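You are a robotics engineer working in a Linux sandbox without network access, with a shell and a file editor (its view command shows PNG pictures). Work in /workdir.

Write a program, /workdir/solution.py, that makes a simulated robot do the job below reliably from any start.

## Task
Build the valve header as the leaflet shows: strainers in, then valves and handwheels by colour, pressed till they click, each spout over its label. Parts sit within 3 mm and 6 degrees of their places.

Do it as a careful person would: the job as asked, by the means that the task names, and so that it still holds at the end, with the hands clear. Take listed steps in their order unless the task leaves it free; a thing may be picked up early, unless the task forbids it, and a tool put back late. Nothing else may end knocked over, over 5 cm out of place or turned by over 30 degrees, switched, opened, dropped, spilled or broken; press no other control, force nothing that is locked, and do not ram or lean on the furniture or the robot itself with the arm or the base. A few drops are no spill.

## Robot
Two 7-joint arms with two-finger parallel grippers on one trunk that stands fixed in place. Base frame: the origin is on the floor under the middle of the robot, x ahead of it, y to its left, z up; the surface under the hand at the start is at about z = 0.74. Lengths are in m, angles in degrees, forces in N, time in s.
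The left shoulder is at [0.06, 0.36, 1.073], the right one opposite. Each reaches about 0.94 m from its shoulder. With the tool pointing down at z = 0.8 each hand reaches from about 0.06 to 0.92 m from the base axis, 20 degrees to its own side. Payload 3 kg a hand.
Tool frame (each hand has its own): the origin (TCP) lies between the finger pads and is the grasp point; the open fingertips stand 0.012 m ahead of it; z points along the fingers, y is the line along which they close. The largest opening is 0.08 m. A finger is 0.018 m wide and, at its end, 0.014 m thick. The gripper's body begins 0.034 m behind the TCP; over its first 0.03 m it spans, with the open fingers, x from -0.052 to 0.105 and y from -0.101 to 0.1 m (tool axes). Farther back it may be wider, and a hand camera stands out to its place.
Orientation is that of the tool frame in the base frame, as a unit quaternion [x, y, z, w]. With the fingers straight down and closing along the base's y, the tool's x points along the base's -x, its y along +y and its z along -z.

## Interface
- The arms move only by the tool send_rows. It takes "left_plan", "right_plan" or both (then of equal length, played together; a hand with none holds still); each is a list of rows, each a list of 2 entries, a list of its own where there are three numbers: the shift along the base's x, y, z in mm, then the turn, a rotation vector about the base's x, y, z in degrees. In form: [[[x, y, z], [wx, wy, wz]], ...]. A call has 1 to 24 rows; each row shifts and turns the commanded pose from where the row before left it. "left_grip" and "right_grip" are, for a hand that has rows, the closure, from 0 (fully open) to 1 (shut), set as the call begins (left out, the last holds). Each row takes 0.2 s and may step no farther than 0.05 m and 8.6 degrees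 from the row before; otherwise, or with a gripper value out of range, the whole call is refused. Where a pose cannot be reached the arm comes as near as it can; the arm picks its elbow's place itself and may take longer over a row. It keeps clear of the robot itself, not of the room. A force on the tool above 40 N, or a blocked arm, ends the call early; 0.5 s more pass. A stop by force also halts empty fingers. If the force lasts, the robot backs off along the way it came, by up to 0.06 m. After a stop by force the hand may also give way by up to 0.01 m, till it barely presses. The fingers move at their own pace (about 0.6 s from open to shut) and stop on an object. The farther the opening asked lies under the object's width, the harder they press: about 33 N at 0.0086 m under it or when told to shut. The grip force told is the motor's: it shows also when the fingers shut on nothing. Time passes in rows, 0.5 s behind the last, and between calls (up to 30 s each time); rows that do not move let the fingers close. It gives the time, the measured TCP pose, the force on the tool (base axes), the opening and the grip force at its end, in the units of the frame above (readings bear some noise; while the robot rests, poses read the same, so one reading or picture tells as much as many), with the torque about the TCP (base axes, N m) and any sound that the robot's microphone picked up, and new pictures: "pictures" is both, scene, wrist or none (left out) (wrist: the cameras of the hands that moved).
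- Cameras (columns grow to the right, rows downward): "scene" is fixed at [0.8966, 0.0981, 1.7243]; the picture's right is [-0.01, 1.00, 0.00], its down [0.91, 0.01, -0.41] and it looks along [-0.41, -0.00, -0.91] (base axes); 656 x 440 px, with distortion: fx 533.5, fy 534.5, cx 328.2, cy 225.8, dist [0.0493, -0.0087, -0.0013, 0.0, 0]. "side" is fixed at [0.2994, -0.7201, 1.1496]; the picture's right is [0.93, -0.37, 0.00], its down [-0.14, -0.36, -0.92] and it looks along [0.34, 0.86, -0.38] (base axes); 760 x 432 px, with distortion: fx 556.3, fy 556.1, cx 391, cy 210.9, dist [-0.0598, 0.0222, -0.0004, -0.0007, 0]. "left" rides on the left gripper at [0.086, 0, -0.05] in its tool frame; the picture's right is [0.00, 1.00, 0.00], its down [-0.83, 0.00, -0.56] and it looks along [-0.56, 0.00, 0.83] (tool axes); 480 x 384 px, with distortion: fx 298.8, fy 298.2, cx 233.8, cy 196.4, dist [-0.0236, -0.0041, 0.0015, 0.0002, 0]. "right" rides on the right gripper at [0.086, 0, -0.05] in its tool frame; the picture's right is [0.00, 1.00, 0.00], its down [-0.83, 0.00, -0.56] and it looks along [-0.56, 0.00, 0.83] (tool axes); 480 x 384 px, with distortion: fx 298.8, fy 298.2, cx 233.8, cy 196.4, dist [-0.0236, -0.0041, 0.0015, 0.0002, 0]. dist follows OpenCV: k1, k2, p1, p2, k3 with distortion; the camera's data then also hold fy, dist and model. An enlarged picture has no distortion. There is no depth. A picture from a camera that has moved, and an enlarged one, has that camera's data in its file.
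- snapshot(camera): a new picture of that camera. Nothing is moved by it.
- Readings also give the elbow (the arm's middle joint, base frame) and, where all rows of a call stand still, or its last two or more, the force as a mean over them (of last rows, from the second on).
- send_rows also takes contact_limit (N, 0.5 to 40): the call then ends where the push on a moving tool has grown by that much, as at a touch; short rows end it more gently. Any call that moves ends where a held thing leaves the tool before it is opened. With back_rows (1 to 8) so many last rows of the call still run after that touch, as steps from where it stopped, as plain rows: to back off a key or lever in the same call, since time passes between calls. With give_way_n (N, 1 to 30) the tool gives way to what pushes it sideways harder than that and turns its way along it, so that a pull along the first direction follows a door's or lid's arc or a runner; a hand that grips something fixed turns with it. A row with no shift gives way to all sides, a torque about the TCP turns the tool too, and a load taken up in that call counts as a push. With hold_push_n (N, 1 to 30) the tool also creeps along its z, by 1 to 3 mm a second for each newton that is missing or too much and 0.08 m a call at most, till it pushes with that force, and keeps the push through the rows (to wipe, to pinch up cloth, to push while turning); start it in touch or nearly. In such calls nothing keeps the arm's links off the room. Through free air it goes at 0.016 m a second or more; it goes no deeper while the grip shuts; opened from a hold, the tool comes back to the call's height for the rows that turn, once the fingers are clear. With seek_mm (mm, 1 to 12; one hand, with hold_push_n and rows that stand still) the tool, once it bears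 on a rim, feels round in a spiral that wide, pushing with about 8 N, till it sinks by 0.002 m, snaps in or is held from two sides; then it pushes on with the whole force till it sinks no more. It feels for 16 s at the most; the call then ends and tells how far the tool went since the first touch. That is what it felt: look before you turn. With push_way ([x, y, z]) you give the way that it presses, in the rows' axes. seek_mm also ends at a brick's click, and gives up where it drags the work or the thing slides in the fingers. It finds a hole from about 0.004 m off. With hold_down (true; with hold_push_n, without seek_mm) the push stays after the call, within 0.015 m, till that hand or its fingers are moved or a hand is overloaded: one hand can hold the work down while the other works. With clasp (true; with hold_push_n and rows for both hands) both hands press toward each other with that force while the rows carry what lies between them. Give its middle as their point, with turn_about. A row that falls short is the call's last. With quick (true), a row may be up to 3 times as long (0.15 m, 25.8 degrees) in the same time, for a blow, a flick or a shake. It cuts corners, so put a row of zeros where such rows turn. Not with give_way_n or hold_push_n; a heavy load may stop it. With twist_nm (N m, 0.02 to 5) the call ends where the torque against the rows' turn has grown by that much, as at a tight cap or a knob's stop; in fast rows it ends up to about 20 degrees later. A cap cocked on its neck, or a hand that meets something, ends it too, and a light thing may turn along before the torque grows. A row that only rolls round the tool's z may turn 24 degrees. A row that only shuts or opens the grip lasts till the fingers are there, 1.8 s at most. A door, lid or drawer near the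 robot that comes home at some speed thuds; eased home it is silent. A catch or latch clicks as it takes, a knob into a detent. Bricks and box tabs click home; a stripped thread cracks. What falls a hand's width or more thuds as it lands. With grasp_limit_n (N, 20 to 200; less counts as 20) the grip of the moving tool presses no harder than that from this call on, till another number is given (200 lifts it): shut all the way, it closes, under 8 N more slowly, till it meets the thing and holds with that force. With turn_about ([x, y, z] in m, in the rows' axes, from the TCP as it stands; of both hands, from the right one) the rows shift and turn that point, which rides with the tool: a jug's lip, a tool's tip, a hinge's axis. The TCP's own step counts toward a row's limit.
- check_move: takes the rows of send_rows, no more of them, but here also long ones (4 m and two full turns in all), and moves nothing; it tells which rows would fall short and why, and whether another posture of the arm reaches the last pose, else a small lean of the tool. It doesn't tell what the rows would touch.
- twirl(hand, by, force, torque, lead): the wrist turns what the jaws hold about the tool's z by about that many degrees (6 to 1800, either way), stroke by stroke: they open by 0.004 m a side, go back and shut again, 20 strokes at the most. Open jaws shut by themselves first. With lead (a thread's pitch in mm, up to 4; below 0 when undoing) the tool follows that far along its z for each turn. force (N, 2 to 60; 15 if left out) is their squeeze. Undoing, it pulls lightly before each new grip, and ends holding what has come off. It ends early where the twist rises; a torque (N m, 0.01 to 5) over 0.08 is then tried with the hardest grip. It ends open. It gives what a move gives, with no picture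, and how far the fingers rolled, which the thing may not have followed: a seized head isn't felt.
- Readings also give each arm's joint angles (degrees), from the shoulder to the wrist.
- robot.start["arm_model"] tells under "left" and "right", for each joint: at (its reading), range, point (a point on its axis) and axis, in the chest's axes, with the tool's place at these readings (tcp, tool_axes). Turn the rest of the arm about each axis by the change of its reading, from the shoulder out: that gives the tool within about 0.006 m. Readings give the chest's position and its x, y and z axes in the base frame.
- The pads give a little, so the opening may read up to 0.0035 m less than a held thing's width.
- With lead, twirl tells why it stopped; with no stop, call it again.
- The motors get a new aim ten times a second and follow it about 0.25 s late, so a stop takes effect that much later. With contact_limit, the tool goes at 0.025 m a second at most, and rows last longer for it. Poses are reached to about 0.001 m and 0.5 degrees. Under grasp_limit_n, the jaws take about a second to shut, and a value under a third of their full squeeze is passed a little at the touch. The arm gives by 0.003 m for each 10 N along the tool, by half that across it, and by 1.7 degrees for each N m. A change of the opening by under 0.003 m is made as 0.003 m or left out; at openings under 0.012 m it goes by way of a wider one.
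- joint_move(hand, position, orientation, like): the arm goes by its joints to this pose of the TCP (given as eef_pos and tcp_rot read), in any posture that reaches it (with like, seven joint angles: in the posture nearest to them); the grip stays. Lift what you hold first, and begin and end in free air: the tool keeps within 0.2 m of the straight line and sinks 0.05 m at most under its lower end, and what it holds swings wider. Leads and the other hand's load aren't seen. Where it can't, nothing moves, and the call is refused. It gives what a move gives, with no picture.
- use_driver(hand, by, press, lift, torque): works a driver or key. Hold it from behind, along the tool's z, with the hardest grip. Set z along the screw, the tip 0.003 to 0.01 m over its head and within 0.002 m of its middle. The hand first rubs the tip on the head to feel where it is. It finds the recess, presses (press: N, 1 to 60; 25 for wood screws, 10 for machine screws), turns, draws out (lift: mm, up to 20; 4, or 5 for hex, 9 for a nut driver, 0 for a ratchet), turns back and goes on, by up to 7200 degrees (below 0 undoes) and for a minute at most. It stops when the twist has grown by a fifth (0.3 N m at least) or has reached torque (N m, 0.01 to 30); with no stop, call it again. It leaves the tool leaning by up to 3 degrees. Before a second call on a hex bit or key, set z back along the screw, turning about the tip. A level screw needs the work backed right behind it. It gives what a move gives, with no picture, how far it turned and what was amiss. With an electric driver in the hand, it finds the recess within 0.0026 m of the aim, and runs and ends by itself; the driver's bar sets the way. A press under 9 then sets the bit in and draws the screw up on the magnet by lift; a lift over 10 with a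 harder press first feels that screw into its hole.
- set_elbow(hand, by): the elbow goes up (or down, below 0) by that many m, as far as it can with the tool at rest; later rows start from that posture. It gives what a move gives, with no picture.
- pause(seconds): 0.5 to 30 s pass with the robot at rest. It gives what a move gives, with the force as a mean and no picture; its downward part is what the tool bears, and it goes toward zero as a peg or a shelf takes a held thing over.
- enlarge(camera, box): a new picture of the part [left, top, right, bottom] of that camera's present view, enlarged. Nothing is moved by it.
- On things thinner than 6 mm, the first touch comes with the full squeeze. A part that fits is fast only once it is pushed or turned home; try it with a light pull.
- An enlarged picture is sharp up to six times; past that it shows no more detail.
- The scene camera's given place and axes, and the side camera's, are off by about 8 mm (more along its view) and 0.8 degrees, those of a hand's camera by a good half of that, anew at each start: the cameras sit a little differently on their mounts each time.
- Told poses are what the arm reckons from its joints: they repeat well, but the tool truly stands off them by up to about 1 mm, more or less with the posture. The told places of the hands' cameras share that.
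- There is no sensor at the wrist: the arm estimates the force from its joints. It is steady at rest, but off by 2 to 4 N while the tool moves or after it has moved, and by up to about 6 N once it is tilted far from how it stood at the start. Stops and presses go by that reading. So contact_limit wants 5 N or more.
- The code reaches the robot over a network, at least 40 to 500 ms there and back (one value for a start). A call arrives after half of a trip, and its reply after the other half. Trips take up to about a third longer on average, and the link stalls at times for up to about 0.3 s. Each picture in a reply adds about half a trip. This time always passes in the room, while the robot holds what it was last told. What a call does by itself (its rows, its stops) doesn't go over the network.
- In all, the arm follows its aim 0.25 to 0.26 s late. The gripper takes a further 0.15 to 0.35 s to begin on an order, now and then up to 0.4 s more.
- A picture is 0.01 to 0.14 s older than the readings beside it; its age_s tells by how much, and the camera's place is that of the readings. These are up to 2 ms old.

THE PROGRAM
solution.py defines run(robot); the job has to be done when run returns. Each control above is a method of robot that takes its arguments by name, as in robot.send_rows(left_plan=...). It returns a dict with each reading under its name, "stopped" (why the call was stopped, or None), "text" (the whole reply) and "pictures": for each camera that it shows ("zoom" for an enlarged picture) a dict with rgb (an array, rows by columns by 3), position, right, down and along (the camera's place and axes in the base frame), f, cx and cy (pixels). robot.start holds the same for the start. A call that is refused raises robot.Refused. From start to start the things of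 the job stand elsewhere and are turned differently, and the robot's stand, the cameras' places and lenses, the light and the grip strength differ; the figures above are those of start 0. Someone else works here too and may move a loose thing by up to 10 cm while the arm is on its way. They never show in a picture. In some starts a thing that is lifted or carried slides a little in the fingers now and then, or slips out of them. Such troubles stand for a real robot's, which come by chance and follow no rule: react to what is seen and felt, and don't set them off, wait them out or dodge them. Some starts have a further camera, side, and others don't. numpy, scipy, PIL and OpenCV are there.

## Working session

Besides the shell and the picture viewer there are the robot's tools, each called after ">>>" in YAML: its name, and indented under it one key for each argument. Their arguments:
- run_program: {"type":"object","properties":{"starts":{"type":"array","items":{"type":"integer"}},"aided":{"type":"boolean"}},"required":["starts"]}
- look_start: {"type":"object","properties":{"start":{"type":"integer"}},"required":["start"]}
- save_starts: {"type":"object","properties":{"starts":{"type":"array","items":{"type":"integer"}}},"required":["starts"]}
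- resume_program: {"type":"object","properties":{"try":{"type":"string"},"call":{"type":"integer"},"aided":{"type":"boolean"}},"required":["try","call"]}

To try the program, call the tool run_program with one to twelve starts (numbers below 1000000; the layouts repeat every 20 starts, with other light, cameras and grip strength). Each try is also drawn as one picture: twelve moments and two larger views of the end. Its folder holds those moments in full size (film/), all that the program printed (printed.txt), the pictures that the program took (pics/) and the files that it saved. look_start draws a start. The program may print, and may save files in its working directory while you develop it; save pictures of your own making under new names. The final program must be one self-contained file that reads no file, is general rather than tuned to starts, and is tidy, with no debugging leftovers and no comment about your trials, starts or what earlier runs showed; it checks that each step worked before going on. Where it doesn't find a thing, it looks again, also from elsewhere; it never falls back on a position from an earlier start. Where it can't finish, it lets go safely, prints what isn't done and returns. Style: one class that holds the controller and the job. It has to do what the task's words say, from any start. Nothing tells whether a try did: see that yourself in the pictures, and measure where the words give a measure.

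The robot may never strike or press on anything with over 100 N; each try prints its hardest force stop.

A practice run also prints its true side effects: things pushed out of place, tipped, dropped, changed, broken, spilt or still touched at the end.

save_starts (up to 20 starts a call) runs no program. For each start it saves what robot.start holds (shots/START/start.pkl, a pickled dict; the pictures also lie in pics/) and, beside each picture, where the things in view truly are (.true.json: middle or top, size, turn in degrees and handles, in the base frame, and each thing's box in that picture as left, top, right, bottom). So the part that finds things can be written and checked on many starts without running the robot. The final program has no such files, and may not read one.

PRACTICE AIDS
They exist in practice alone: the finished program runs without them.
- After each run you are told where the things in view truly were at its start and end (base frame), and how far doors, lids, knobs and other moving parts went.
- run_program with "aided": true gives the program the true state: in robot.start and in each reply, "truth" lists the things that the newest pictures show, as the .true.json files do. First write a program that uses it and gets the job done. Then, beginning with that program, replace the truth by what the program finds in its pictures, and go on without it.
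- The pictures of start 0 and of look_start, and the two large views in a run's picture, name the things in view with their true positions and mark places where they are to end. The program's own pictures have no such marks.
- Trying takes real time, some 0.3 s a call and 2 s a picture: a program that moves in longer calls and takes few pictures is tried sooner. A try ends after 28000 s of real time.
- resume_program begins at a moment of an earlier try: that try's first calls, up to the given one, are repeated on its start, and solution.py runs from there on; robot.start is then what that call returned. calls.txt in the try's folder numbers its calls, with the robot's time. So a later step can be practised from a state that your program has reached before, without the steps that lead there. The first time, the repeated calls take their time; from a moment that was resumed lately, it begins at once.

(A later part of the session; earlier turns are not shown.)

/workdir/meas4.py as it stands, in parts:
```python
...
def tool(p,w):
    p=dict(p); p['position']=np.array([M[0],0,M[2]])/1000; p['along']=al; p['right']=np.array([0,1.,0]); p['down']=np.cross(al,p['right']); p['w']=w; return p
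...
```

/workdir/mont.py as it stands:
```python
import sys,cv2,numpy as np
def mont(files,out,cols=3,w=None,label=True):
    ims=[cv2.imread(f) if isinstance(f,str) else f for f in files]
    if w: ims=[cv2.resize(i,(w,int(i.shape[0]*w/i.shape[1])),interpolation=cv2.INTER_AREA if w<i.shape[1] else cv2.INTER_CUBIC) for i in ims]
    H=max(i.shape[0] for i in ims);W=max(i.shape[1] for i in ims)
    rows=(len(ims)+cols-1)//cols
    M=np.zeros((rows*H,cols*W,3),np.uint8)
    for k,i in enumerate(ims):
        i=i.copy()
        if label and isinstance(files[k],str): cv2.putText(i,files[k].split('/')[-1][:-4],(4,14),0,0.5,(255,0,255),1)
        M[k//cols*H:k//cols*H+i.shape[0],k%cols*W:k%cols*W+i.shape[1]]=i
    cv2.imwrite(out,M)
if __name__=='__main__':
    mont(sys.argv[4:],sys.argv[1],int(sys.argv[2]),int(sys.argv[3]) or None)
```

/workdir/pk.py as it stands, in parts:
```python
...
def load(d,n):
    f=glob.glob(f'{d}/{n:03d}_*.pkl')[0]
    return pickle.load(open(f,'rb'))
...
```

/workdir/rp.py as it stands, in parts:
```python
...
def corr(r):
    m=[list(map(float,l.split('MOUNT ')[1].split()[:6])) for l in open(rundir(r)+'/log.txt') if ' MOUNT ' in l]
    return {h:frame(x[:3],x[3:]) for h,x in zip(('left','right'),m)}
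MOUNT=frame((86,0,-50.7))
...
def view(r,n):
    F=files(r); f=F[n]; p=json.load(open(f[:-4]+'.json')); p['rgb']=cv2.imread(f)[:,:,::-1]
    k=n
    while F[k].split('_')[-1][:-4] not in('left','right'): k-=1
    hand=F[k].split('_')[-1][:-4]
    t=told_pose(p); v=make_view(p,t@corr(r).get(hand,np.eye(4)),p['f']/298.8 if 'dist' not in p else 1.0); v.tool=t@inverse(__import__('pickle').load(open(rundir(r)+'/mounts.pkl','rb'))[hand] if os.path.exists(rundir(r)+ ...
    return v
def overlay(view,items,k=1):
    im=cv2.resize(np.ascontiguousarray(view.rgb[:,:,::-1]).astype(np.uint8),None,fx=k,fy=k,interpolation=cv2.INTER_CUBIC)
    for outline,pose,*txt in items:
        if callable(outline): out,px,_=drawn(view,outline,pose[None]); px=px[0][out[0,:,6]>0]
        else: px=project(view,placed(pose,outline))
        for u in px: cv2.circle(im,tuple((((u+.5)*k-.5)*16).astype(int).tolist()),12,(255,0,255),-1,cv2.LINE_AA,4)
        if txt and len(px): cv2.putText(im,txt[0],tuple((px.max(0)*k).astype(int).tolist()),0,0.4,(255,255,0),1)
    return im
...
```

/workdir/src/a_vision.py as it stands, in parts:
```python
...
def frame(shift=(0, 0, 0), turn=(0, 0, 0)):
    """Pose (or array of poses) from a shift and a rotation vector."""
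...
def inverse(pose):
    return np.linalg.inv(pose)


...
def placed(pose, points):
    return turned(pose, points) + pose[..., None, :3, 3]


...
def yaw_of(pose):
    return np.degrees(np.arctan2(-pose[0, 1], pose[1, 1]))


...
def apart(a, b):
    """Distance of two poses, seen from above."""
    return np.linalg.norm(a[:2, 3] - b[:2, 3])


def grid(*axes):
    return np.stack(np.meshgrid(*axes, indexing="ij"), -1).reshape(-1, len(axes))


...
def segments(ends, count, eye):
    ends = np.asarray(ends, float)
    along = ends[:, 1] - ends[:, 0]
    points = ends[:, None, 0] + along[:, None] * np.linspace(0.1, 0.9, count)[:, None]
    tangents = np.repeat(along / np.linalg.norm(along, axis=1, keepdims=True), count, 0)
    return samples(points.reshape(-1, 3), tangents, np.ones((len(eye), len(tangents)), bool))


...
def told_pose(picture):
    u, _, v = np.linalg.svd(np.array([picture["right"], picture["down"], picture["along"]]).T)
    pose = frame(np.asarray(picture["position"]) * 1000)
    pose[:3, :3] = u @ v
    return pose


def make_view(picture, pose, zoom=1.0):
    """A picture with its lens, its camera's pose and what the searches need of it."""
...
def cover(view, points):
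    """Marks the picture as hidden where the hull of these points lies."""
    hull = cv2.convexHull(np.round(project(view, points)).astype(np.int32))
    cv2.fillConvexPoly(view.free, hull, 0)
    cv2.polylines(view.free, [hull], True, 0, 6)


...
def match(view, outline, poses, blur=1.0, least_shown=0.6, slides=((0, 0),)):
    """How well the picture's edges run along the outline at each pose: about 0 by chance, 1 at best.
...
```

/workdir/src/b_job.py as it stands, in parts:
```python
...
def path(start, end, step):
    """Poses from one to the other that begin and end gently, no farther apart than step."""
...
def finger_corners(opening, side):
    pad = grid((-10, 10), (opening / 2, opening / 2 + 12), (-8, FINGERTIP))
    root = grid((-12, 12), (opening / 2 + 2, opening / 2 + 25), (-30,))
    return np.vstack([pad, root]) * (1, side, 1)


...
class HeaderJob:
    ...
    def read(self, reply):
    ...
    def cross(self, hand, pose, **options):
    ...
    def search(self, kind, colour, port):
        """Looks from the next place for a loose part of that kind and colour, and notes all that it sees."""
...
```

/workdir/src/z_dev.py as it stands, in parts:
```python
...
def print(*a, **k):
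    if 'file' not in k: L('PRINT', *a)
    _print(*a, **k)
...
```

```bash
cd /workdir && sed -n 352,384p src/a_vision.py; cat tmp/t10.py; cat src/z_dev.py; cat drop.sh ev.sh rp.py; ls runs | tail -30
```

```text
    """For the outline's seen points, the edge within span pixels across it: points, edges, normals."""
    out, pixels, along = (a[0] for a in drawn(view, outline, pose[None]))
    keep = (out[:, 6] > 0) & pixel_index(view, pixels)[2]
    out, pixels, along = out[keep], pixels[keep], along[keep]
    if not len(out):
        return np.zeros((0, 3)), np.zeros((0, 2)), np.zeros((0, 2))
    normals = along[:, ::-1] * (-1, 1)
    steps = np.arange(-span - 3, span + 3.01, 0.5)
    across = 0
    for slide in (-1.2, 0, 1.2):
        at = (pixels + slide * along)[:, None] + steps[:, None] * normals[:, None]
        across = across + cv2.remap(view.image, at.astype(np.float32), None, cv2.INTER_CUBIC,
                                    borderMode=cv2.BORDER_REPLICATE) / 3
    step = np.linalg.norm(across[:, 6:-2] - across[:, 2:-6], axis=2) / 2
    line = (across[:, 8:] + across[:, :-8] - 2 * across[:, 4:-4]).mean(2) / 2
    strength, steps = np.where(out[:, 7:] > 0, line, step), steps[5:-5]
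    before, middle, after = strength[:, :-2], strength[:, 1:-1], strength[:, 2:]
    peaks = (middle >= before) & (middle > after) & (middle > 2 * view.noise)
    merit = peaks * np.sqrt(np.abs(middle)) * np.exp(-(steps / span) ** 2)
    best = np.arange(len(out)), merit.argmax(1)
    found = peaks[best]
    offset = steps[best[1]] + 0.25 * (before - after)[best] / np.minimum((before - 2 * middle + after)[best], -1e-6)
    return out[found, :3], (pixels + offset[:, None] * normals)[found], normals[found]


def pull(view, outline, pose, span, nudges):
    """Normal equations for the parameters of nudges, which are poses in the camera's frame:
    the present one, then one for a step of 0.01 in each parameter."""
    points, edges, normals = nearest_edges(view, outline, pose, span * view.zoom ** 0.6)
    errors = ((to_pixels(view, placed(nudges, points)) - edges) * normals).sum(-1) / view.zoom ** 0.6
    slopes = (errors[1:] - errors[0]) / 0.01
    weights = 1 / (1 + (errors[0] / max(span / 3, 0.4)) ** 2) ** 2
    return (slopes * weights) @ slopes.T, (slopes * weights) @ errors[0]
from rp import *
import time
TR=np.array((190.,200.))
def mk(insets):
    corners=np.array([(-1,-1),(1,-1),(1,1),(-1,1)])
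    edges=[[(x,y,14.0) for x,y in (corners*(TR/2-i))[[k-1,k]]] for k in range(4) for i in insets]
    return lambda eye: segments(edges,16,eye)
def truth(s):
    f=glob.glob(f'shots/{s%20}/**/*scene*.true.json',recursive=True)[0]; d=json.load(open(f)); d=d if isinstance(d,list) else d['things']
    return [frame(np.array(t['centre'])*(1000,1000,0)+(0,0,740),(0,0,t['yaw']+90)) for t in d if 'tray' in t['name']]
for d in sorted(glob.glob('runs/02[67]*')):
    r=d.split('/')[1].replace('start',''); s=int(r.split('_')[1])
    L=open(d+'/log.txt').read().split('\n')
    for key in ('search strainer','search valve'):
        i=[k for k,l in enumerate(L) if key in l][0]; n=int(re.search(r'p(-?\d+)',L[i])[1])+1
        v=view(r,n)
        for side in (-1,1): cover(v,placed(v.tool,finger_corners(60,side)))
        out=''
        for ins in ((0,),(0,3)):
            t0=time.time(); o=mk(ins)
            x,y,yaw=grid(np.arange(-120,121,4),np.arange(-120,121,4),np.arange(-16,17,2.0)).T
            poses=frame(np.c_[x,y,0*x]+(*v.tool[:2,3],740),np.outer(yaw,(0,0,1)))
            b=poses[match(v,mk((1.5,)),poses,2.0,0.6).argmax()]
            x,y,yaw=grid(np.arange(-5,5.1,1),np.arange(-5,5.1,1),np.arange(-2,2.1,.5)).T
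            poses=b@frame(np.c_[x,y,0*x],np.outer(yaw,(0,0,1)))
            sc=match(v,o,poses,0.6,0.6); p=poses[sc.argmax()]
            T=min(truth(s),key=lambda T:apart(T,p)); e=inverse(T)@p
            out+=f' | {sc.max():.2f} {e[0,3]:5.1f} {e[1,3]:5.1f} {yaw_of(e):5.1f} t{time.time()-t0:.1f}'
        print(r,key[7:10],out)


# ======== dev layer
import time as _time, traceback as _tb, pickle as _pk
np.set_printoptions(suppress=True, linewidth=200, precision=2)
_LOG = []
def _f(v, d=1): return ' '.join(f'{x:.{d}f}' for x in np.ravel(v))
def _p(T): return _f(T[:3, 3]) + ' r ' + _f(turn_of(T))
def _pt(T): return _f(T[:3, 3]) + ' r ' + _f(turn_of(T @ inverse(pointing_down((0, 0, 0)))))
_log = open('log.txt', 'w')
_N = [0]; _T = [0.0]; _P = [-1]
def L(*a): print(f'[{_N[0]} p{_P[0]}]', *a, file=_log, flush=True)
class _Robot:
    def __init__(s, r): s.r = r; s.start = r.start; s.Refused = r.Refused; s.truth = r.start.get('truth')
    def __getattr__(s, name):
        fn = getattr(s.r, name)
        def call(**kw):
            rep = fn(**kw); _N[0] += 1; _T[0] = rep.get('time', _T[0]) or _T[0]
            _P[0] += len(rep.get('pictures') or {})
            if rep.get('truth'): s.truth = rep['truth']
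            if name == 'send_rows':
                h = 'left' if 'left_plan' in kw else 'right'
                T = frame(np.asarray(rep[h + '_eef_pos']) * 1000); T[:3, :3] = Rotation.from_quat(rep[h + '_tcp_rot']).as_matrix()
                L('     ', h[0], len(kw[h + '_plan']), _f(T[:3, 3]), f'yaw {yaw_of(T):.1f} pitch {np.degrees(np.arcsin(T[2, 0])):.1f}', 'F', _f(rep[h + '_contact_force']), 'w', _f(rep[h + '_grip_width'] * 1000), rep.get('heard', ''), (rep['stopped'] or '')[:60])
            return rep
        return call
def _wrap(name, after=None, owner=None):
    owner = owner or HeaderJob
    fn = globals()[name] if owner == 'g' else getattr(owner, name)
    def w(*a, **k):
        if after is None: L(name, *[getattr(x, 'name', None) or (f'{x.kind} {x.colour} {x.score:.2f} {_p(x.pose)}' if hasattr(x, 'kind') else '' if hasattr(x, 'free') else x) for x in a[1:]])
        r = fn(*a, **k)
        if after: after(r, *a)
        return r
    if owner == 'g': globals()[name] = w
    else: setattr(owner, name, w)
def _true(job, kind, pose):
    best = None
    for t in job.robot.truth or []:
        if {'strainer': 'mesh strainer', 'valve': 'push-fit valve', 'wheel': ' handwheel', 'header': 'copper header'}[kind] in t['name']:
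            c = np.array(t['centre']) * 1000; c[2] = t['foot_top_z'][0] * 1000
            c += frame(turn=(0, 0, t['yaw'] + 90))[:3, 0] * {'valve': 7.8, 'header': 20}.get(kind, 0)
            e = pose[:3, 3] - c
            if t['tilt'] > 3: e = placed(pose, np.array([[-7.8 * (kind == 'valve'), 0, PARTS[kind].height / 2]]))[0] - np.array(t['centre']) * 1000
            if best is None or np.linalg.norm(e) < np.linalg.norm(best[0]): best = (e, t)
    return f"ERR {_f(best[0])} yaw {best[1]['yaw'] + 90:.0f} tilt {best[1]['tilt']} {best[1]['name'][:6]}" if best else ''
def _r(p): return f'{p.kind} {p.colour} {p.score:.2f} {_f(centre(p)[:3, 3])} tilt {tilt_of(p.pose):.0f} head {np.degrees(np.arctan2(p.pose[1, 2], p.pose[0, 2])) if tilt_of(p.pose) > 6 else yaw_of(p.pose):.0f}' if p else 'None'
for _n in ('pick', 'mount', 'put_down', 'search', 'note_landed', 'calibrate', 'find_header'): _wrap(_n)
_wrap('spot_header', lambda r, j, v: L('  header', r, _p(j.header) if r else '', _true(j, 'header', j.header) if r else ''))
_wrap('mount_error', lambda r, *a: L('  MOUNT', _f(r[0][:3, 3], 2), _f(turn_of(r[0]), 2), 'header', _p(r[1])), 'g')
_wrap('confirmed', lambda r, j, h, v, p, free: L('  confirm', int(free), _r(p), '->', _r(r) if r is not p else 'same', _true(j, r.kind, r.pose) if r else ''))
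_wrap('fit_part', lambda p, v, *a: v.zoom > 1 and p.score < 0.6 and L('    zoomfit', _r(p)), 'g')
_wrap('look_again', lambda p, j, *a: L('  AGAIN', _r(p)))
_wrap('best_way', lambda w, j, h, p: L('  WAY', h.name, f'cost {w.cost:.1f} room {w.room:.1f} yaw {w.yaw} pitch {w.pitch} hold {w.hold} end {w.endwise}'))
_wrap('way_down', lambda t, j, h, s: L('  DOWN', _f(t[:3, 3]), f'yaw {yaw_of(t):.0f} pitch {np.degrees(np.arcsin(t[2, 0])):.0f} part tilt {tilt_of(t @ h.held.grasp):.0f}'))
_wrap('fit_held', lambda r, v, c, kind, pose: L('  HELD', kind, f'{r[1]:.2f}', 'was', _p(pointing_down((0, 0, 0)) @ inverse(v.tool) @ pose), 'now', _p(pointing_down((0, 0, 0)) @ inverse(v.tool) @ r[0])), 'g')
_wrap('fit_mounted', lambda r, j, views, kind, port: L('  MOUNTED' if len(views) > 1 else '  stem', kind, port, f'{r[1]:.2f}', _p(inverse(j.port(port)) @ r[0]), _true(j, kind, r[0])))
_wrap('line_up', lambda r, j, h, port: L('  HOME', _pt(r)))
_install = HeaderJob.install
def _inst(j, kind, port, room):
    if (kind, port) not in j.mounted: L('install', kind, port, room)
    _install(j, kind, port, room)
HeaderJob.install = _inst
_print = print
def print(*a, **k):
    if 'file' not in k: L('PRINT', *a)
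    _print(*a, **k)
def run(robot):
    t0 = _time.process_time()
    try:
        j = HeaderJob(_Robot(robot)); _pk.dump({h.name: h.mount for h in j.hands}, open('mounts.pkl', 'wb')); j.run()
    except Exception: L(_tb.format_exc()); raise
    print(f'calls {_N[0]} time {_T[0]:.0f} cpu {_time.process_time() - t0:.0f}')
#!/bin/bash
# usage: drop.sh "{'valve':0.8}" "(30,330)" seed
cd /workdir; { echo "CHANCE=$1; RANGE=$2; SEED=${3:-0}; SKIP=(); PORT=${4:-0}"; cat tmp/x4_base.py; } > tmp/x4.py; ./exp.sh tmp/x4.py
#!/bin/bash
# events of a run, without row lines
grep -v '^\[[0-9]* p[0-9-]*\]       [lr] ' /workdir/runs/$1/log.txt | grep -v "  header\|zoomfit\|  stem\|HOME" | cut -c1-${2:-170}
import sys,re,glob,json,os
sys.path.insert(0,'/workdir')
exec(open('/workdir/src/a_vision.py').read()+open('/workdir/src/b_job.py').read())
from mont import mont
np.set_printoptions(suppress=True,linewidth=160,precision=2)
def rundir(r): return glob.glob(f"/workdir/runs/{int(str(r).split(chr(95))[0]):03d}_start{str(r).split(chr(95))[1] if chr(95) in str(r) else chr(42)}")[0]
def corr(r):
    m=[list(map(float,l.split('MOUNT ')[1].split()[:6])) for l in open(rundir(r)+'/log.txt') if ' MOUNT ' in l]
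    return {h:frame(x[:3],x[3:]) for h,x in zip(('left','right'),m)}
MOUNT=frame((86,0,-50.7))
MOUNT[:3,:3]=np.array([[0,1,0],[-np.cos(np.radians(34.2)),0,-np.sin(np.radians(34.2))],[-np.sin(np.radians(34.2)),0,np.cos(np.radians(34.2))]]).T
def files(r): return sorted((f for f in glob.glob(f'{rundir(r)}/pics/*.png') if not os.path.basename(f).startswith('000')),key=lambda f:int(os.path.basename(f).split('_')[0]))
def view(r,n):
    F=files(r); f=F[n]; p=json.load(open(f[:-4]+'.json')); p['rgb']=cv2.imread(f)[:,:,::-1]
    k=n
    while F[k].split('_')[-1][:-4] not in('left','right'): k-=1
    hand=F[k].split('_')[-1][:-4]
    t=told_pose(p); v=make_view(p,t@corr(r).get(hand,np.eye(4)),p['f']/298.8 if 'dist' not in p else 1.0); v.tool=t@inverse(__import__('pickle').load(open(rundir(r)+'/mounts.pkl','rb'))[hand] if os.path.exists(rundir(r)+'/mounts.pkl') else MOUNT); v.rgb=p['rgb']; v.hand=hand
    return v
def overlay(view,items,k=1):
    im=cv2.resize(np.ascontiguousarray(view.rgb[:,:,::-1]).astype(np.uint8),None,fx=k,fy=k,interpolation=cv2.INTER_CUBIC)
    for outline,pose,*txt in items:
        if callable(outline): out,px,_=drawn(view,outline,pose[None]); px=px[0][out[0,:,6]>0]
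        else: px=project(view,placed(pose,outline))
        for u in px: cv2.circle(im,tuple((((u+.5)*k-.5)*16).astype(int).tolist()),12,(255,0,255),-1,cv2.LINE_AA,4)
        if txt and len(px): cv2.putText(im,txt[0],tuple((px.max(0)*k).astype(int).tolist()),0,0.4,(255,255,0),1)
    return im
if __name__=='__main__':
    r=sys.argv[1]; F=files(r); ims=[]
    for n in eval(sys.argv[2]):
        im=cv2.imread(F[n]); cv2.putText(im,f'p{n}',(4,18),0,0.6,(255,0,255),2); ims.append(im)
    mont(ims,'tmp/a.jpg',int(sys.argv[3]) if len(sys.argv)>3 else 3,int(sys.argv[4]) if len(sys.argv)>4 else None)
023_start1
023_start2
023_start8
023_start9
024_start0
024_start11
024_start14
024_start3
024_start6
025_start0
025_start13
025_start16
025_start19
025_start6
026_start40
026_start41
026_start42
026_start43
026_start45
026_start46
026_start47
026_start53
026_start58
026_start59
027_start48
027_start49
027_start51
027_start54
027_start62
027_start79
```

```bash
cd /workdir && sed -n 318,351p src/a_vision.py; cat tmp/x4_base.py; cat exp.sh; ./ev.sh 023_start9 150 | tail -70
```

```text
# ---------------------------------------------------------------- matching outlines to edges

def drawn(view, outline, poses):
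    """The outline at each pose: its samples, their pixels and their directions in the picture."""
    in_camera = inverse(view.pose) @ poses
    out = outline(inverse(in_camera)[:, :3, 3])
    in_camera = in_camera.astype(np.float32)
    points = placed(in_camera, out[..., :3])
    pixels = to_pixels(view, points)
    along = to_pixels(view, points + 0.2 * turned(in_camera, out[..., 3:6])) - pixels
    return out, pixels, along / (np.linalg.norm(along, axis=-1, keepdims=True) + 1e-9)


def match(view, outline, poses, blur=1.0, least_shown=0.6, slides=((0, 0),)):
    """How well the picture's edges run along the outline at each pose: about 0 by chance, 1 at best.
    With slides (pixels), each pose gets one score for each of them."""
    if blur not in view.fields:
        tensor = cv2.GaussianBlur(view.tensor, (0, 0), 0.6)
        field = tensor[..., :2] / (tensor[..., 2:] + (2.2 * view.noise) ** 2)
        view.fields[blur] = cv2.GaussianBlur(field, (0, 0), blur)
    scores = []
    for batch in np.array_split(poses, len(poses) * len(slides) // 1500 + 1):
        out, pixels, along = drawn(view, outline, batch)
        cosine, sine = along[..., 1] ** 2 - along[..., 0] ** 2, -2 * along.prod(-1)
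        row, column, shown = pixel_index(view, pixels + np.asarray(slides)[:, None, None])
        field, used = view.fields[blur][row, column], out[..., 6] * shown
        agree = ((field[..., 0] * cosine + field[..., 1] * sine) * used).sum(-1)
        scores.append(agree / np.maximum(used.sum(-1), least_shown * out[..., 6].sum(-1) + 1))
    return np.concatenate(scores, 1).T.ravel()


def nearest_edges(view, outline, pose, span):

def run(robot):
    t0 = _time.process_time()
    j = HeaderJob(_Robot(robot)); R = j.robot
    _pk.dump({h.name: h.mount for h in j.hands}, open('mounts.pkl', 'wb'))
    rng = np.random.default_rng(int(abs(j.hands[0].tool[0, 3]) * 100) + SEED)
    send, pick = j.send, j.pick
    S = SimpleNamespace(left=None, port=None, count=0, fresh=set())
    def pick2(hand, part, colour, room):
        S.left = None
        key = (part.kind, len(j.mounted))
        if key not in S.fresh and rng.random() < CHANCE.get(part.kind, 0):
            S.left = rng.uniform(*RANGE)
            S.port = int(rng.integers(1, 8)) if rng.random() < PORT else None
        S.fresh.add(key)
        return pick(hand, part, colour, room)
    def send2(hand, poses, opening=None, **o):
        over = hand.held and S.left is not None and S.port is not None and any(apart(hand.tool, j.port(k)) < 8 for k in range(4))
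        if over: S.port -= 1
        if hand.held and S.left is not None and (S.port == 0 or S.port is None and len(poses) > 4 and not o.get('contact_limit')):
            if S.port == 0: S.left = -1
            d = np.cumsum([np.linalg.norm(b[:3, 3] - a[:3, 3]) for a, b in zip([hand.aim] + poses, poses)])
            if d[-1] > S.left:
                k = max(int(np.argmax(d > S.left)) - 1, 0); S.left = None
                held, hand.held = hand.held, None
                if k: send(hand, poses[:k])
                send(hand, poses[k:k + 3], opening=held.opening)
                send(hand, [hand.aim], opening=0)
                hand.held = held
                L('DROP', held.kind, held.colour, _pt(hand.tool))
                R.pause(seconds=2)
                for t in R.snapshot(camera='scene').get('truth') or []:
                    if any(w in t['name'] for w in ('strainer', 'push-fit', ' handwheel')) and (t['tilt'] > 4 or (held.colour or 'mesh') in t['name'] and {'strainer': 'strainer', 'valve': 'push-fit', 'wheel': 'handwheel'}[held.kind] in t['name']):
                        L('   LIES', t['name'], _f(np.array(t['centre']) * 1000, 0), 'tilt', t['tilt'], 'yaw', t['yaw'])
                return send(hand, [hand.aim])
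            S.left -= d[-1]
        return send(hand, poses, opening, **o)
    j.send, j.pick = send2, pick2
    for kind in SKIP:
        PARTS_SKIP.append(kind)
    try: j.run()
    except Exception: L(_tb.format_exc()); raise
    print(f'calls {_N[0]} time {_T[0]:.0f} cpu {_time.process_time() - t0:.0f}')
PARTS_SKIP = []
#!/bin/bash
cd /workdir; cat src/a_vision.py src/b_job.py src/z_dev.py $1 > solution.py; python3 -m py_compile solution.py && echo built
[625 p324]   confirm 0 valve green 0.71 580.3 235.0 779.7 tilt 0 head 0 -> same ERR 0.5 0.0 -1.0 yaw 0 tilt 0 green 
[625 p324]   confirm 0 valve blue 0.69 580.6 335.7 779.1 tilt 0 head 0 -> same ERR 0.8 0.7 -1.6 yaw 0 tilt 0 blue p
[626 p325]   confirm 0 valve yellow 0.62 673.6 336.1 777.6 tilt 0 head -0 -> valve yellow 0.86 669.8 335.3 780.6 tilt 0 head -0 ERR -0.0 0.3 -0.1 yaw 
[626 p325] search strainer None 3
[628 p326]   confirm 0 valve red 0.71 670.0 235.3 780.2 tilt 0 head -0 -> same ERR 0.2 0.3 -0.5 yaw 0 tilt 0 red pu
[628 p326]   confirm 0 valve yellow 0.66 670.6 335.6 779.1 tilt 0 head -0 -> same ERR 0.8 0.6 -1.6 yaw 0 tilt 0 yellow
[629 p327]   confirm 0 valve green 0.62 579.8 235.2 779.9 tilt 0 head 33 -> valve green 0.65 579.7 235.4 780.6 tilt 0 head 48 ERR -0.1 0.4 -0.1 yaw 0 
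[630 p328]   confirm 0 valve blue 0.59 579.8 335.4 780.0 tilt 0 head -56 -> valve blue 0.67 579.6 335.3 780.5 tilt 0 head -58 ERR -0.1 0.3 -0.2 yaw 0 
[631 p329]   confirm 1 strainer None 0.39 697.6 374.6 748.1 tilt 90 head 17 -> None 
[632 p330]   confirm 1 strainer None 0.30 703.2 194.6 748.1 tilt 90 head 157 -> None 
[632 p330] search strainer None 3
[634 p331]   confirm 0 valve green 0.74 583.6 234.3 777.5 tilt 0 head 0 -> same ERR 3.8 -0.7 -3.2 yaw 0 tilt 0 green 
[634 p331]   confirm 0 valve blue 0.71 584.9 336.1 776.2 tilt 0 head -1 -> same ERR 5.1 1.1 -4.5 yaw 0 tilt 0 blue p
[635 p332]   confirm 1 strainer None 0.38 601.7 177.7 759.1 tilt 90 head 171 -> None 
[636 p333]   confirm 1 strainer None 0.38 611.2 176.0 748.0 tilt 90 head 177 -> None 
[637 p334]   confirm 1 strainer None 0.38 589.1 176.2 748.1 tilt 90 head 2 -> None 
[638 p335]   confirm 1 strainer None 0.36 571.5 175.7 748.3 tilt 90 head -178 -> None 
[639 p336]   confirm 1 strainer None 0.33 551.2 40.8 748.1 tilt 90 head 131 -> None 
[639 p336] search strainer None 3
[642 p337]   confirm 0 wheel red 0.88 629.5 -276.4 749.6 tilt 0 head -0 -> same ERR 5.5 2.6 -3.9 yaw 0 tilt 0 red ha
[642 p337]   confirm 0 wheel yellow 0.87 624.1 -369.8 753.6 tilt 0 head -0 -> same ERR 0.1 -0.8 0.1 yaw 0 tilt 0 yellow
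[642 p337]   confirm 0 wheel blue 0.85 558.3 -369.6 753.2 tilt 0 head -0 -> same ERR 0.3 -0.6 -0.3 yaw 0 tilt 0 blue h
[642 p337]   confirm 0 wheel green 0.85 561.1 -277.5 750.5 tilt 0 head -0 -> same ERR 4.2 1.5 -3.0 yaw 0 tilt 0 green 
[643 p338]   confirm 1 strainer None 0.31 540.0 -275.8 748.1 tilt 90 head -91 -> None 
[643 p338] search strainer None 3
[646 p339]   confirm 0 valve blue 0.73 580.6 334.9 779.9 tilt 0 head 0 -> same ERR 0.8 -0.1 -0.8 yaw 0 tilt 0 blue p
[647 p340]   confirm 0 valve green 0.64 580.0 235.0 780.7 tilt 0 head 1 -> valve green 0.86 579.7 235.4 780.9 tilt 0 head 0 ERR -0.1 0.4 0.2 yaw 0 til
[648 p341]   confirm 0 valve red 0.60 672.0 233.7 779.4 tilt 0 head 1 -> valve red 0.85 670.0 235.1 780.9 tilt 0 head 0 ERR 0.2 0.2 0.2 yaw 0 tilt 0 r
[648 p341]   confirm 0 wheel yellow 0.77 672.8 335.4 752.9 tilt 0 head 0 -> same ERR 48.8 614.4 -0.6 yaw 0 tilt 0 red ha
[649 p342]   confirm 0 strainer None 0.42 529.8 377.2 759.1 tilt 0 head -0 -> None 
[650 p343]   confirm 1 strainer None 0.38 700.4 372.9 748.1 tilt 90 head -175 -> None 
[650 p343] search strainer None 3
[652 p344]   confirm 0 valve yellow 0.71 670.4 335.1 779.8 tilt 0 head 0 -> same ERR 0.6 0.1 -0.9 yaw 0 tilt 0 yellow
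[653 p345]   confirm 0 valve red 0.62 670.8 234.0 779.0 tilt 0 head 164 -> valve red 0.77 669.8 235.4 780.8 tilt 0 head 176 ERR 0.0 0.5 0.1 yaw 0 tilt
[654 p346]   confirm 0 strainer None 0.36 560.5 375.7 758.6 tilt 0 head -0 -> None 
[654 p346] search strainer None 3
[656 p347]   confirm 0 valve None 0.69 669.8 335.2 780.0 tilt 0 head -161 -> same ERR -0.1 0.1 -0.7 yaw 0 tilt 0 yellow
[657 p348]   confirm 0 strainer None 0.52 670.8 377.0 758.6 tilt 0 head -0 -> None 
[658 p349]   confirm 1 strainer None 0.30 937.4 517.2 759.1 tilt 90 head 90 -> None 
[658 p349] search strainer None 3
[660 p350]   confirm 0 valve blue 0.78 581.1 334.8 779.7 tilt 0 head 1 -> same ERR 1.3 -0.2 -1.0 yaw 0 tilt 0 blue p
[661 p351]   confirm 0 valve green 0.65 580.9 234.3 779.9 tilt 0 head 1 -> valve green 0.83 579.8 235.2 780.8 tilt 0 head 0 ERR -0.0 0.2 0.1 yaw 0 til
[662 p352]   confirm 0 strainer None 0.36 524.3 377.8 758.7 tilt 0 head -0 -> None 
[663 p353]   confirm 1 strainer None 0.39 677.1 373.6 748.3 tilt 90 head -170 -> None 
[664 p354]   confirm 1 strainer None 0.33 656.0 375.2 753.0 tilt 90 head -89 -> None 
[665 p355]   confirm 1 strainer None 0.31 631.8 376.2 748.0 tilt 90 head -98 -> None 
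[665 p355] search strainer None 3
[668 p356]   confirm 0 wheel yellow 0.85 624.5 -369.7 753.4 tilt 0 head 0 -> same ERR 0.5 -0.7 -0.1 yaw 0 tilt 0 yellow
[668 p356]   confirm 0 wheel blue 0.84 558.4 -369.5 753.2 tilt 0 head -0 -> same ERR 0.4 -0.5 -0.3 yaw 0 tilt 0 blue h
[669 p357]   confirm 1 strainer None 0.37 726.3 -627.9 748.2 tilt 90 head -172 -> None 
[670 p358]   confirm 1 strainer None 0.36 718.8 -633.1 748.2 tilt 90 head -5 -> None 
[671 p359]   confirm 1 strainer None 0.34 707.1 -631.1 753.2 tilt 90 head 166 -> None 
[671 p359] search strainer None 3
[673 p360]   confirm 0 wheel yellow 0.72 624.2 -369.6 753.6 tilt 0 head -0 -> same ERR 0.2 -0.6 0.1 yaw 0 tilt 0 yellow
[673 p360] search strainer None 3
[675 p361]   confirm 0 wheel blue 0.88 562.6 -367.3 750.5 tilt 0 head -0 -> same ERR 4.6 1.7 -3.0 yaw 0 tilt 0 blue h
[676 p362]   confirm 1 strainer None 0.33 602.4 -638.3 759.2 tilt 90 head -15 -> None 
[676 p362] search strainer None 3
[680 p364]   confirm 0 valve yellow 0.64 671.2 334.2 779.9 tilt 0 head 0 -> valve yellow 0.84 669.9 335.1 780.8 tilt 0 head 0 ERR 0.1 0.1 0.1 yaw 0 ti
[681 p365]   confirm 1 strainer None 0.33 692.9 584.3 759.1 tilt 90 head 179 -> None 
[682 p366]   confirm 1 strainer None 0.32 714.8 587.2 748.0 tilt 90 head 175 -> None 
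[683 p367]   confirm 1 strainer None 0.30 677.4 585.2 759.1 tilt 90 head -7 -> None 
[683 p367] search strainer None 3
[686 p369]   confirm 0 wheel yellow 0.59 672.9 329.7 748.3 tilt 0 head -0 -> wheel yellow 0.75 673.3 329.0 747.2 tilt 0 head 0 ERR 49.3 608.0 -6.3 yaw
[687 p370]   confirm 1 strainer None 0.33 810.7 585.8 753.1 tilt 90 head -5 -> None 
[687 p370] search strainer None 3
[689 p371] search strainer None 3
[689 p371] PRINT strainer 4 has to wait: the strainer is nowhere to be seen
[690 p371] PRINT Not done: strainer 4, valve 1, valve 2, valve 3, valve 4, wheel 1, wheel 2, wheel 3, wheel 4
[690 p371] PRINT calls 690 time 1217 cpu 153
```

```bash
cd /workdir && cat > tmp/t11.py <<'EOF'
from rp import *
import time
TRAY_SIZE=np.array((190.,200.))
def box_edges(size,z):
    corners=np.array([(-1,-1),(1,-1),(1,1),(-1,1)])*np.asarray(size)/2
    return [[(x,y,z) for x,y in corners[[k-1,k]]] for k in range(4)]
def tray_outline(eye):
    top=segments(box_edges(TRAY_SIZE,14)+box_edges(TRAY_SIZE-6,14),16,eye)
    outer=segments(box_edges(TRAY_SIZE,0),16,eye); inner=segments(box_edges(TRAY_SIZE-6,5),16,eye)
    for o,sg in ((outer,1),(inner,-1)):
        n=np.cross(o[...,3:6],(0,0,1))
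        o[...,6]=sg*((eye[:,None]-o[...,:3])*n).sum(-1)>40
    return np.concatenate([top,outer,inner],1)
def truth(s):
    f=glob.glob(f'shots/{s%20}/**/*scene*.true.json',recursive=True)[0]; d=json.load(open(f)); d=d if isinstance(d,list) else d['things']
    return [frame(np.array(t['centre'])*(1000,1000,0)+(0,0,740),(0,0,t['yaw']+90)) for t in d if 'tray' in t['name']]
if __name__=='__main__':
  ims=[]
  for d in sorted(glob.glob('runs/02[67]*')):
    r=d.split('/')[1].replace('start',''); s=int(r.split('_')[1])
    L=open(d+'/log.txt').read().split('\n')
    out=''
    for key in ('search strainer','search valve'):
        i=[k for k,l in enumerate(L) if key in l][0]; n=int(re.search(r'p(-?\d+)',L[i])[1])+1
        v=view(r,n)
        for side in (-1,1): cover(v,placed(v.tool,finger_corners(60,side)))
        t0=time.time()
        x,y,yaw=grid(np.arange(-100,101,5),np.arange(-100,101,5),np.arange(-15,16,2.5)).T
        poses=frame(np.c_[x,y,0*x]+(*v.tool[:2,3],740),np.outer(yaw,(0,0,1)))
        b=poses[match(v,lambda e:tray_outline(e)[:,::4],poses,2.5,0.6).argmax()]
        x,y,yaw=grid(np.arange(-12,12.1,1.5),np.arange(-12,12.1,1.5),np.arange(-2,2.1,.5)).T
        poses=b@frame(np.c_[x,y,0*x],np.outer(yaw,(0,0,1)))
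        sc=match(v,tray_outline,poses,1.0,0.6); p=poses[sc.argmax()]
        T=min(truth(s),key=lambda T:apart(T,p)); e=inverse(T)@p
        out+=f' | {sc.max():.2f} {e[0,3]:5.1f} {e[1,3]:5.1f} {yaw_of(e):5.1f} t{time.time()-t0:.1f} off {(T[:2,3]-v.tool[:2,3]).round()} {yaw_of(T):.0f}'
        if len(ims)<6: ims.append(overlay(v,[(tray_outline,p)]))
    print(r,out)
  mont(ims,'tmp/a.jpg',3,None)
EOF
PYTHONPATH=$PYTHONPATH:. python3 tmp/t11.py
```

```text
026_40  | 0.69  -1.2  -0.8  -0.0 t0.6 off [-34.   4.] -0 | 0.61   0.3  -0.1   0.5 t0.6 off [6. 4.] -0
026_41  | 0.71  -1.1   0.1   0.5 t0.6 off [-42. -10.] -0 | 0.65  -1.8  -0.7  -0.5 t0.6 off [ -2. -11.] -0
026_42  | 0.70  -0.3  -0.4   0.5 t0.6 off [-43.  -5.] -0 | 0.59  10.4  -0.1  -0.5 t0.7 off [-3. -5.] -0
026_43  | 0.72  -1.6   0.8   0.5 t0.6 off [-36.  -6.] -0 | 0.58  -0.2   1.1   0.5 t0.6 off [ 4. -6.] -0
026_45  | 0.74  -2.3  -0.8   1.0 t0.7 off [-43.   8.] -0 | 0.64  -1.1  -0.9  -0.5 t0.6 off [-3.  8.] -0
026_46  | 0.74   0.0  -1.3   0.5 t0.7 off [-38.  -5.] -0 | 0.62  -1.1  -0.3   1.0 t0.6 off [ 1. -6.] -0
026_47  | 0.70  -0.8  -0.9   0.5 t0.6 off [-33.   6.] -0 | 0.64  -0.4   0.3   0.5 t0.6 off [7. 5.] -0
026_53  | 0.68   7.3  -0.9   0.5 t0.6 off [-30.  -9.] -0 | 0.66   0.0   0.3  -0.0 t0.6 off [10. -8.] -0
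026_58  | 0.76  -1.2  -0.9   0.5 t0.6 off [-45.   2.] -2 | 0.64  -1.3   1.0   0.5 t0.6 off [-2. -2.] -0
026_59  | 0.72  -1.2   0.5  -1.0 t0.6 off [-58.  -8.] -8 | 0.66   9.2   1.0  -2.0 t0.6 off [-10.  -8.] -0
027_48  | 0.59   0.1  -0.2   4.5 t0.6 off [-37.   8.] 6 | 0.60  -3.8  -0.9   0.5 t0.6 off [5. 6.] -0
027_49  | 0.75   2.1  -0.6   0.5 t0.6 off [-47. -12.] -0 | 0.53   8.2   0.6  -2.0 t0.6 off [ -7. -12.] -0
027_51  | 0.75  -1.3   0.1   0.0 t0.6 off [-39.   6.] -3 | 0.56  -1.6  -1.9   1.5 t0.7 off [3. 9.] -0
027_54  | 0.70  -1.0   1.5   0.5 t0.6 off [-43.   5.] -5 | 0.62   8.5   0.3   0.5 t0.6 off [-1.  4.] -0
027_62  | 0.64  -2.2   0.5   0.5 t0.7 off [-41.  -6.] -0 | 0.65  -0.4  -1.6  -0.0 t0.7 off [-1. -5.] -0
027_79  | 0.71  -0.8  -0.6   0.0 t0.7 off [-58.  -7.] -8 | 0.61  -1.2   0.3  -0.0 t0.6 off [-11.  -7.] -0
```

View /workdir/tmp/a.jpg

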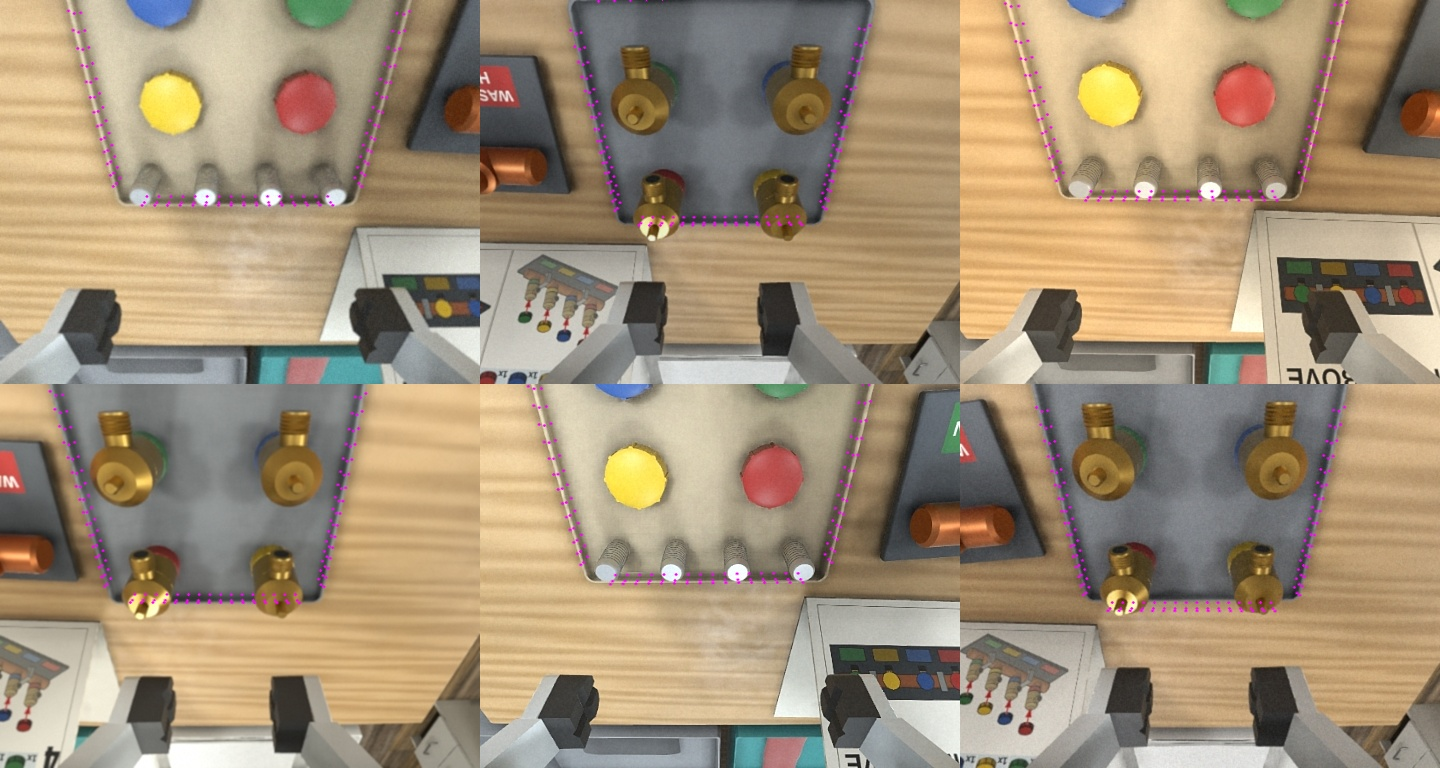

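```bash
cd /workdir && cat > tmp/t12.py <<'EOF'
from rp import *
import time,pickle
from t11 import box_edges,truth,TRAY_SIZE,tray_outline as full
def simple(eye): return segments(box_edges(TRAY_SIZE,14)+box_edges(TRAY_SIZE-6,14),12,eye)
ims=[]
for d in sorted(glob.glob('runs/02[67]*')):
    r=d.split('/')[1].replace('start',''); s=int(r.split('_')[1]); out=''
    H=[l for l in open(d+'/log.txt') if ' MOUNT ' in l][-1].split('header ')[1].split()[:3]; H=np.array(H,float)
    for hand,side in (('left',1),('right',-1)):
        f=f'{d}/pics/000_{hand}.png'; p=json.load(open(f[:-4]+'.json')); p['rgb']=cv2.imread(f)[:,:,::-1]
        t=told_pose(p); v=make_view(p,t@corr(r)[hand]); v.rgb=p['rgb']; v.tool=t@inverse(pickle.load(open(d+'/mounts.pkl','rb'))[hand])
        for sd in (-1,1): cover(v,placed(v.tool,finger_corners(80,sd)))
        for o in (simple,full):
            t0=time.time(); pose=frame(H+(-20,305*side,0))
            for reach,step,turn,blur in ((90,5,15,2.0),(8,1,2,0.6)):
                x,y,yaw=grid(*[np.arange(-reach,reach+.1,step)]*2,np.arange(-turn,turn+.1,step/2)).T
                poses=pose@frame(np.c_[x,y,0*x],np.outer(yaw,(0,0,1)))
                sc=match(v,o,poses,blur); pose=poses[sc.argmax()]
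            T=min(truth(s),key=lambda T:apart(T,pose)); e=inverse(T)@pose
            out+=f' | {sc.max():.2f} {e[0,3]:5.1f} {e[1,3]:5.1f} {yaw_of(e):5.1f} t{time.time()-t0:.1f}'
        if len(ims)<6: ims.append(overlay(v,[(o,pose)]))
    print(r,out)
mont(ims,'tmp/a.jpg',3,None)
EOF
PYTHONPATH=$PYTHONPATH:.:tmp python3 tmp/t12.py
```

```text
026_40  | 0.76  -0.1   0.4  -0.5 t0.4 | 0.71   0.9   0.4  -0.0 t0.9 | 0.76   0.9  -0.6  -0.0 t0.3 | 0.71   0.9   0.4  -0.0 t0.9
026_41  | 0.86  -1.1  -1.5  -0.5 t0.3 | 0.79  -0.1  -0.5  -0.0 t0.9 | 0.86  -1.1   0.5   0.5 t0.3 | 0.82  -1.1   0.5  -0.0 t0.9
026_42  | 0.70  -0.5  -0.5  -0.0 t0.3 | 0.65  -0.5  -0.5  -0.5 t0.9 | 0.85   1.5   0.5  -0.0 t0.3 | 0.82   1.5   0.5  -0.0 t0.9
026_43  | 0.85   1.1  -0.3  -0.5 t0.3 | 0.79   2.1  -0.3  -0.0 t0.8 | 0.89  -1.9   0.7   0.5 t0.3 | 0.87  -1.9   0.7  -0.0 t0.8
026_45  | 0.77  -0.8  -1.1   0.5 t0.3 | 0.71  -0.7  -1.2   1.0 t0.9 | 0.79  -4.7   1.8   1.0 t0.3 | 0.76  -3.7   1.8  -0.0 t0.8
026_46  | 0.75  -0.1  -0.5  -0.5 t0.3 | 0.67   0.9  -0.5   1.5 t1.0 | 0.85  -0.1  -1.5  -0.0 t0.3 | 0.80   0.9  -1.5  -0.0 t1.0
026_47  | 0.74  -1.6  -0.5   0.5 t0.3 | 0.71  -0.6  -0.5  -0.5 t0.9 | 0.84  -0.6  -0.5   0.5 t0.3 | 0.80  -1.6  -1.5  -0.5 t0.9
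026_53  | 0.75  -1.0   0.2  -0.0 t0.3 | 0.71  -1.0  -0.8  -0.5 t1.0 | 0.75  -3.0  -0.8  -0.0 t0.3 | 0.73  -2.0  -0.8   0.5 t1.0
026_58  | 0.88  -0.3   0.5  -0.0 t0.4 | 0.83   1.7   1.5   0.5 t0.9 | 0.71 -11.2  -1.6  -0.0 t0.3 | 0.73  -1.2  -2.5  -1.0 t1.1
026_59  | 0.78   0.3  -1.0  -0.0 t0.4 | 0.71   0.3   0.0  -0.0 t1.0 | 0.67  -4.0   2.7   0.5 t0.3 | 0.66  -2.0   1.7   0.5 t1.0
027_48  | 0.71  -2.5  -0.8  -0.5 t0.3 | 0.69  -1.5  -0.9  -0.0 t1.0 | 0.67  -2.2   0.4  -0.0 t0.4 | 0.67  -2.3   0.4   0.5 t1.0
027_49  | 0.71  -1.2  -1.7   0.5 t0.4 | 0.65   0.7  -0.7   0.5 t1.0 | 0.77   0.8   0.3   0.5 t0.3 | 0.72   0.8   0.3   0.5 t1.0
027_51  | 0.70  -2.8  -2.1  -0.0 t0.4 | 0.64  -1.8  -1.1  -0.0 t1.0 | 0.87  -1.7  -0.2   0.0 t0.3 | 0.85  -0.8   0.8   0.5 t1.0
027_54  | 0.80  -3.4   0.8  -0.0 t0.3 | 0.73  -1.4  -0.2  -0.0 t0.9 | 0.73  -0.4  -1.5  -0.5 t0.4 | 0.70  -0.4  -0.5  -0.0 t1.0
027_62  | 0.72  -5.7  -1.8   0.5 t0.3 | 0.68   1.3  -1.8  -0.0 t1.0 | 0.85  -2.7   0.2  -0.0 t0.4 | 0.78  -1.7   1.2   1.0 t1.0
027_79  | 0.77  -2.8  -1.9  -0.5 t0.3 | 0.69   0.2  -0.9  -1.0 t1.1 | 0.84  -3.1   0.8  -0.5 t0.4 | 0.79  -2.1   0.8   0.5 t1.0
```

View /workdir/tmp/a.jpg

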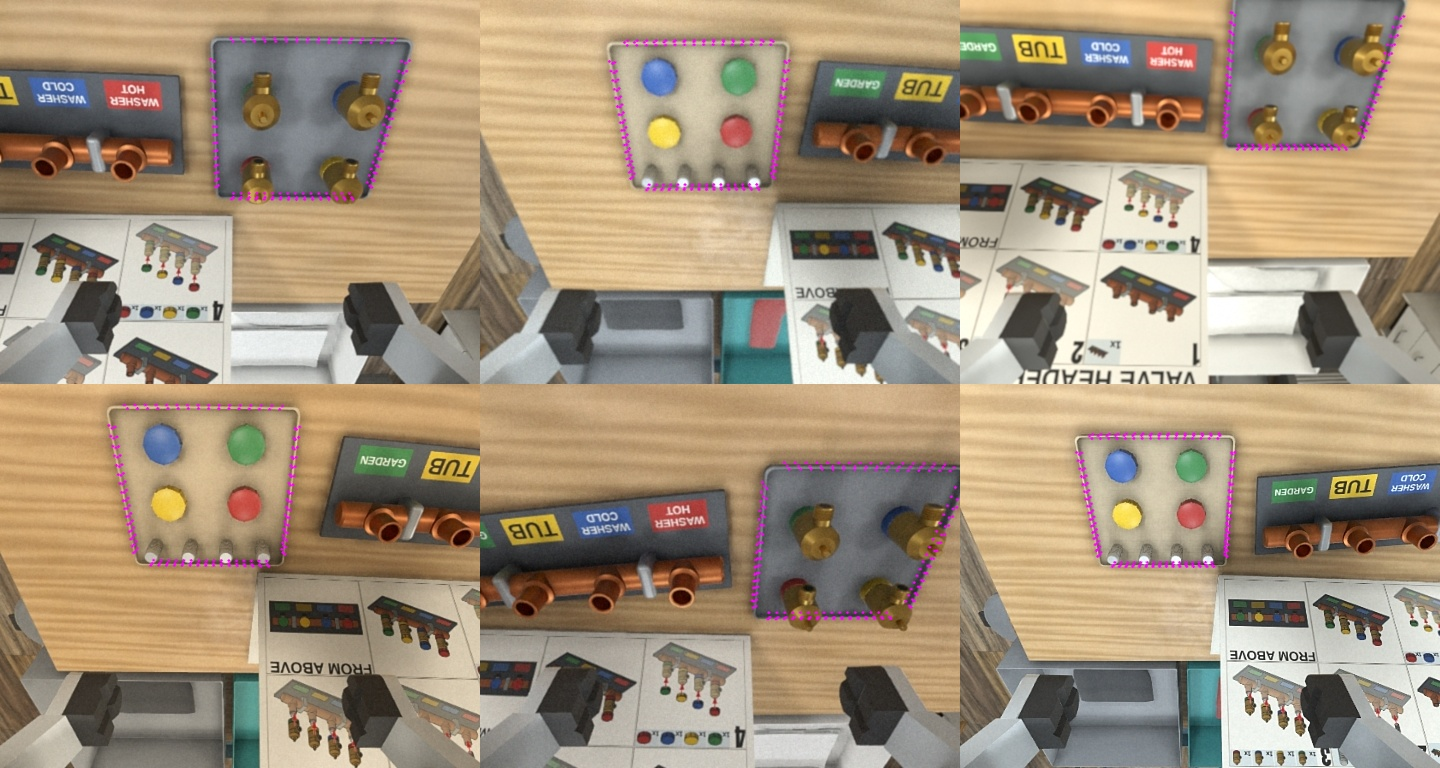

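```bash
cd /workdir && grep -H "confirm 1 strainer.*-> strainer" runs/02[1-7]*/log.txt | sed 's/runs\///; s/\/log.txt:/ /' | awk '{print $1,$3,$(NF-17),$(NF-8),$(NF-7),$(NF-6),$(NF-2),$(NF-1)}' | head -0; cat > tmp/t13.py <<'EOF'
import rp
from rp import *
import time
cases=[]
for d in sorted(glob.glob('runs/02[0-7]*')):
    if not os.path.exists(d+'/log.txt'): continue
    r=d.split('/')[1].replace('start','')
    for l in open(d+'/log.txt'):
        m=re.search(r'p(\d+)\]   confirm 1 strainer.*-> strainer None ([\d.]+) (\S+) (\S+) (\S+) tilt (\d+) head (\S+) ERR (\S+) (\S+) (\S+) yaw \S+ tilt (\S+)',l)
        if m:
            n=int(m[1]); c=np.array(m.groups()[2:5],float); e=np.array(m.groups()[7:10],float)
            if np.linalg.norm(e)<15: cases.append((r,n,c-e,float(m[11]),float(m[2]),np.linalg.norm(e)))
print(len(cases), sorted(round(c[3]) for c in cases))
import pickle; pickle.dump(cases,open('tmp/cases.pkl','wb'))
EOF
PYTHONPATH=$PYTHONPATH:.:tmp python3 tmp/t13.py; nproc
```

```text
80 [90, 90, 90, 90, 90, 90, 90, 90, 90, 90, 90, 90, 90, 90, 90, 90, 90, 90, 90, 90, 90, 90, 90, 90, 90, 90, 90, 90, 90, 90, 90, 90, 90, 90, 90, 90, 90, 90, 90, 90, 90, 90, 90, 90, 90, 90, 90, 90, 90, 90, 90, 90, 90, 90, 90, 90, 90, 90, 90, 90, 90, 90, 90, 90, 90, 90, 90, 90, 90, 90, 90, 90, 90, 90, 90, 90, 90, 90, 90, 90]
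2
```

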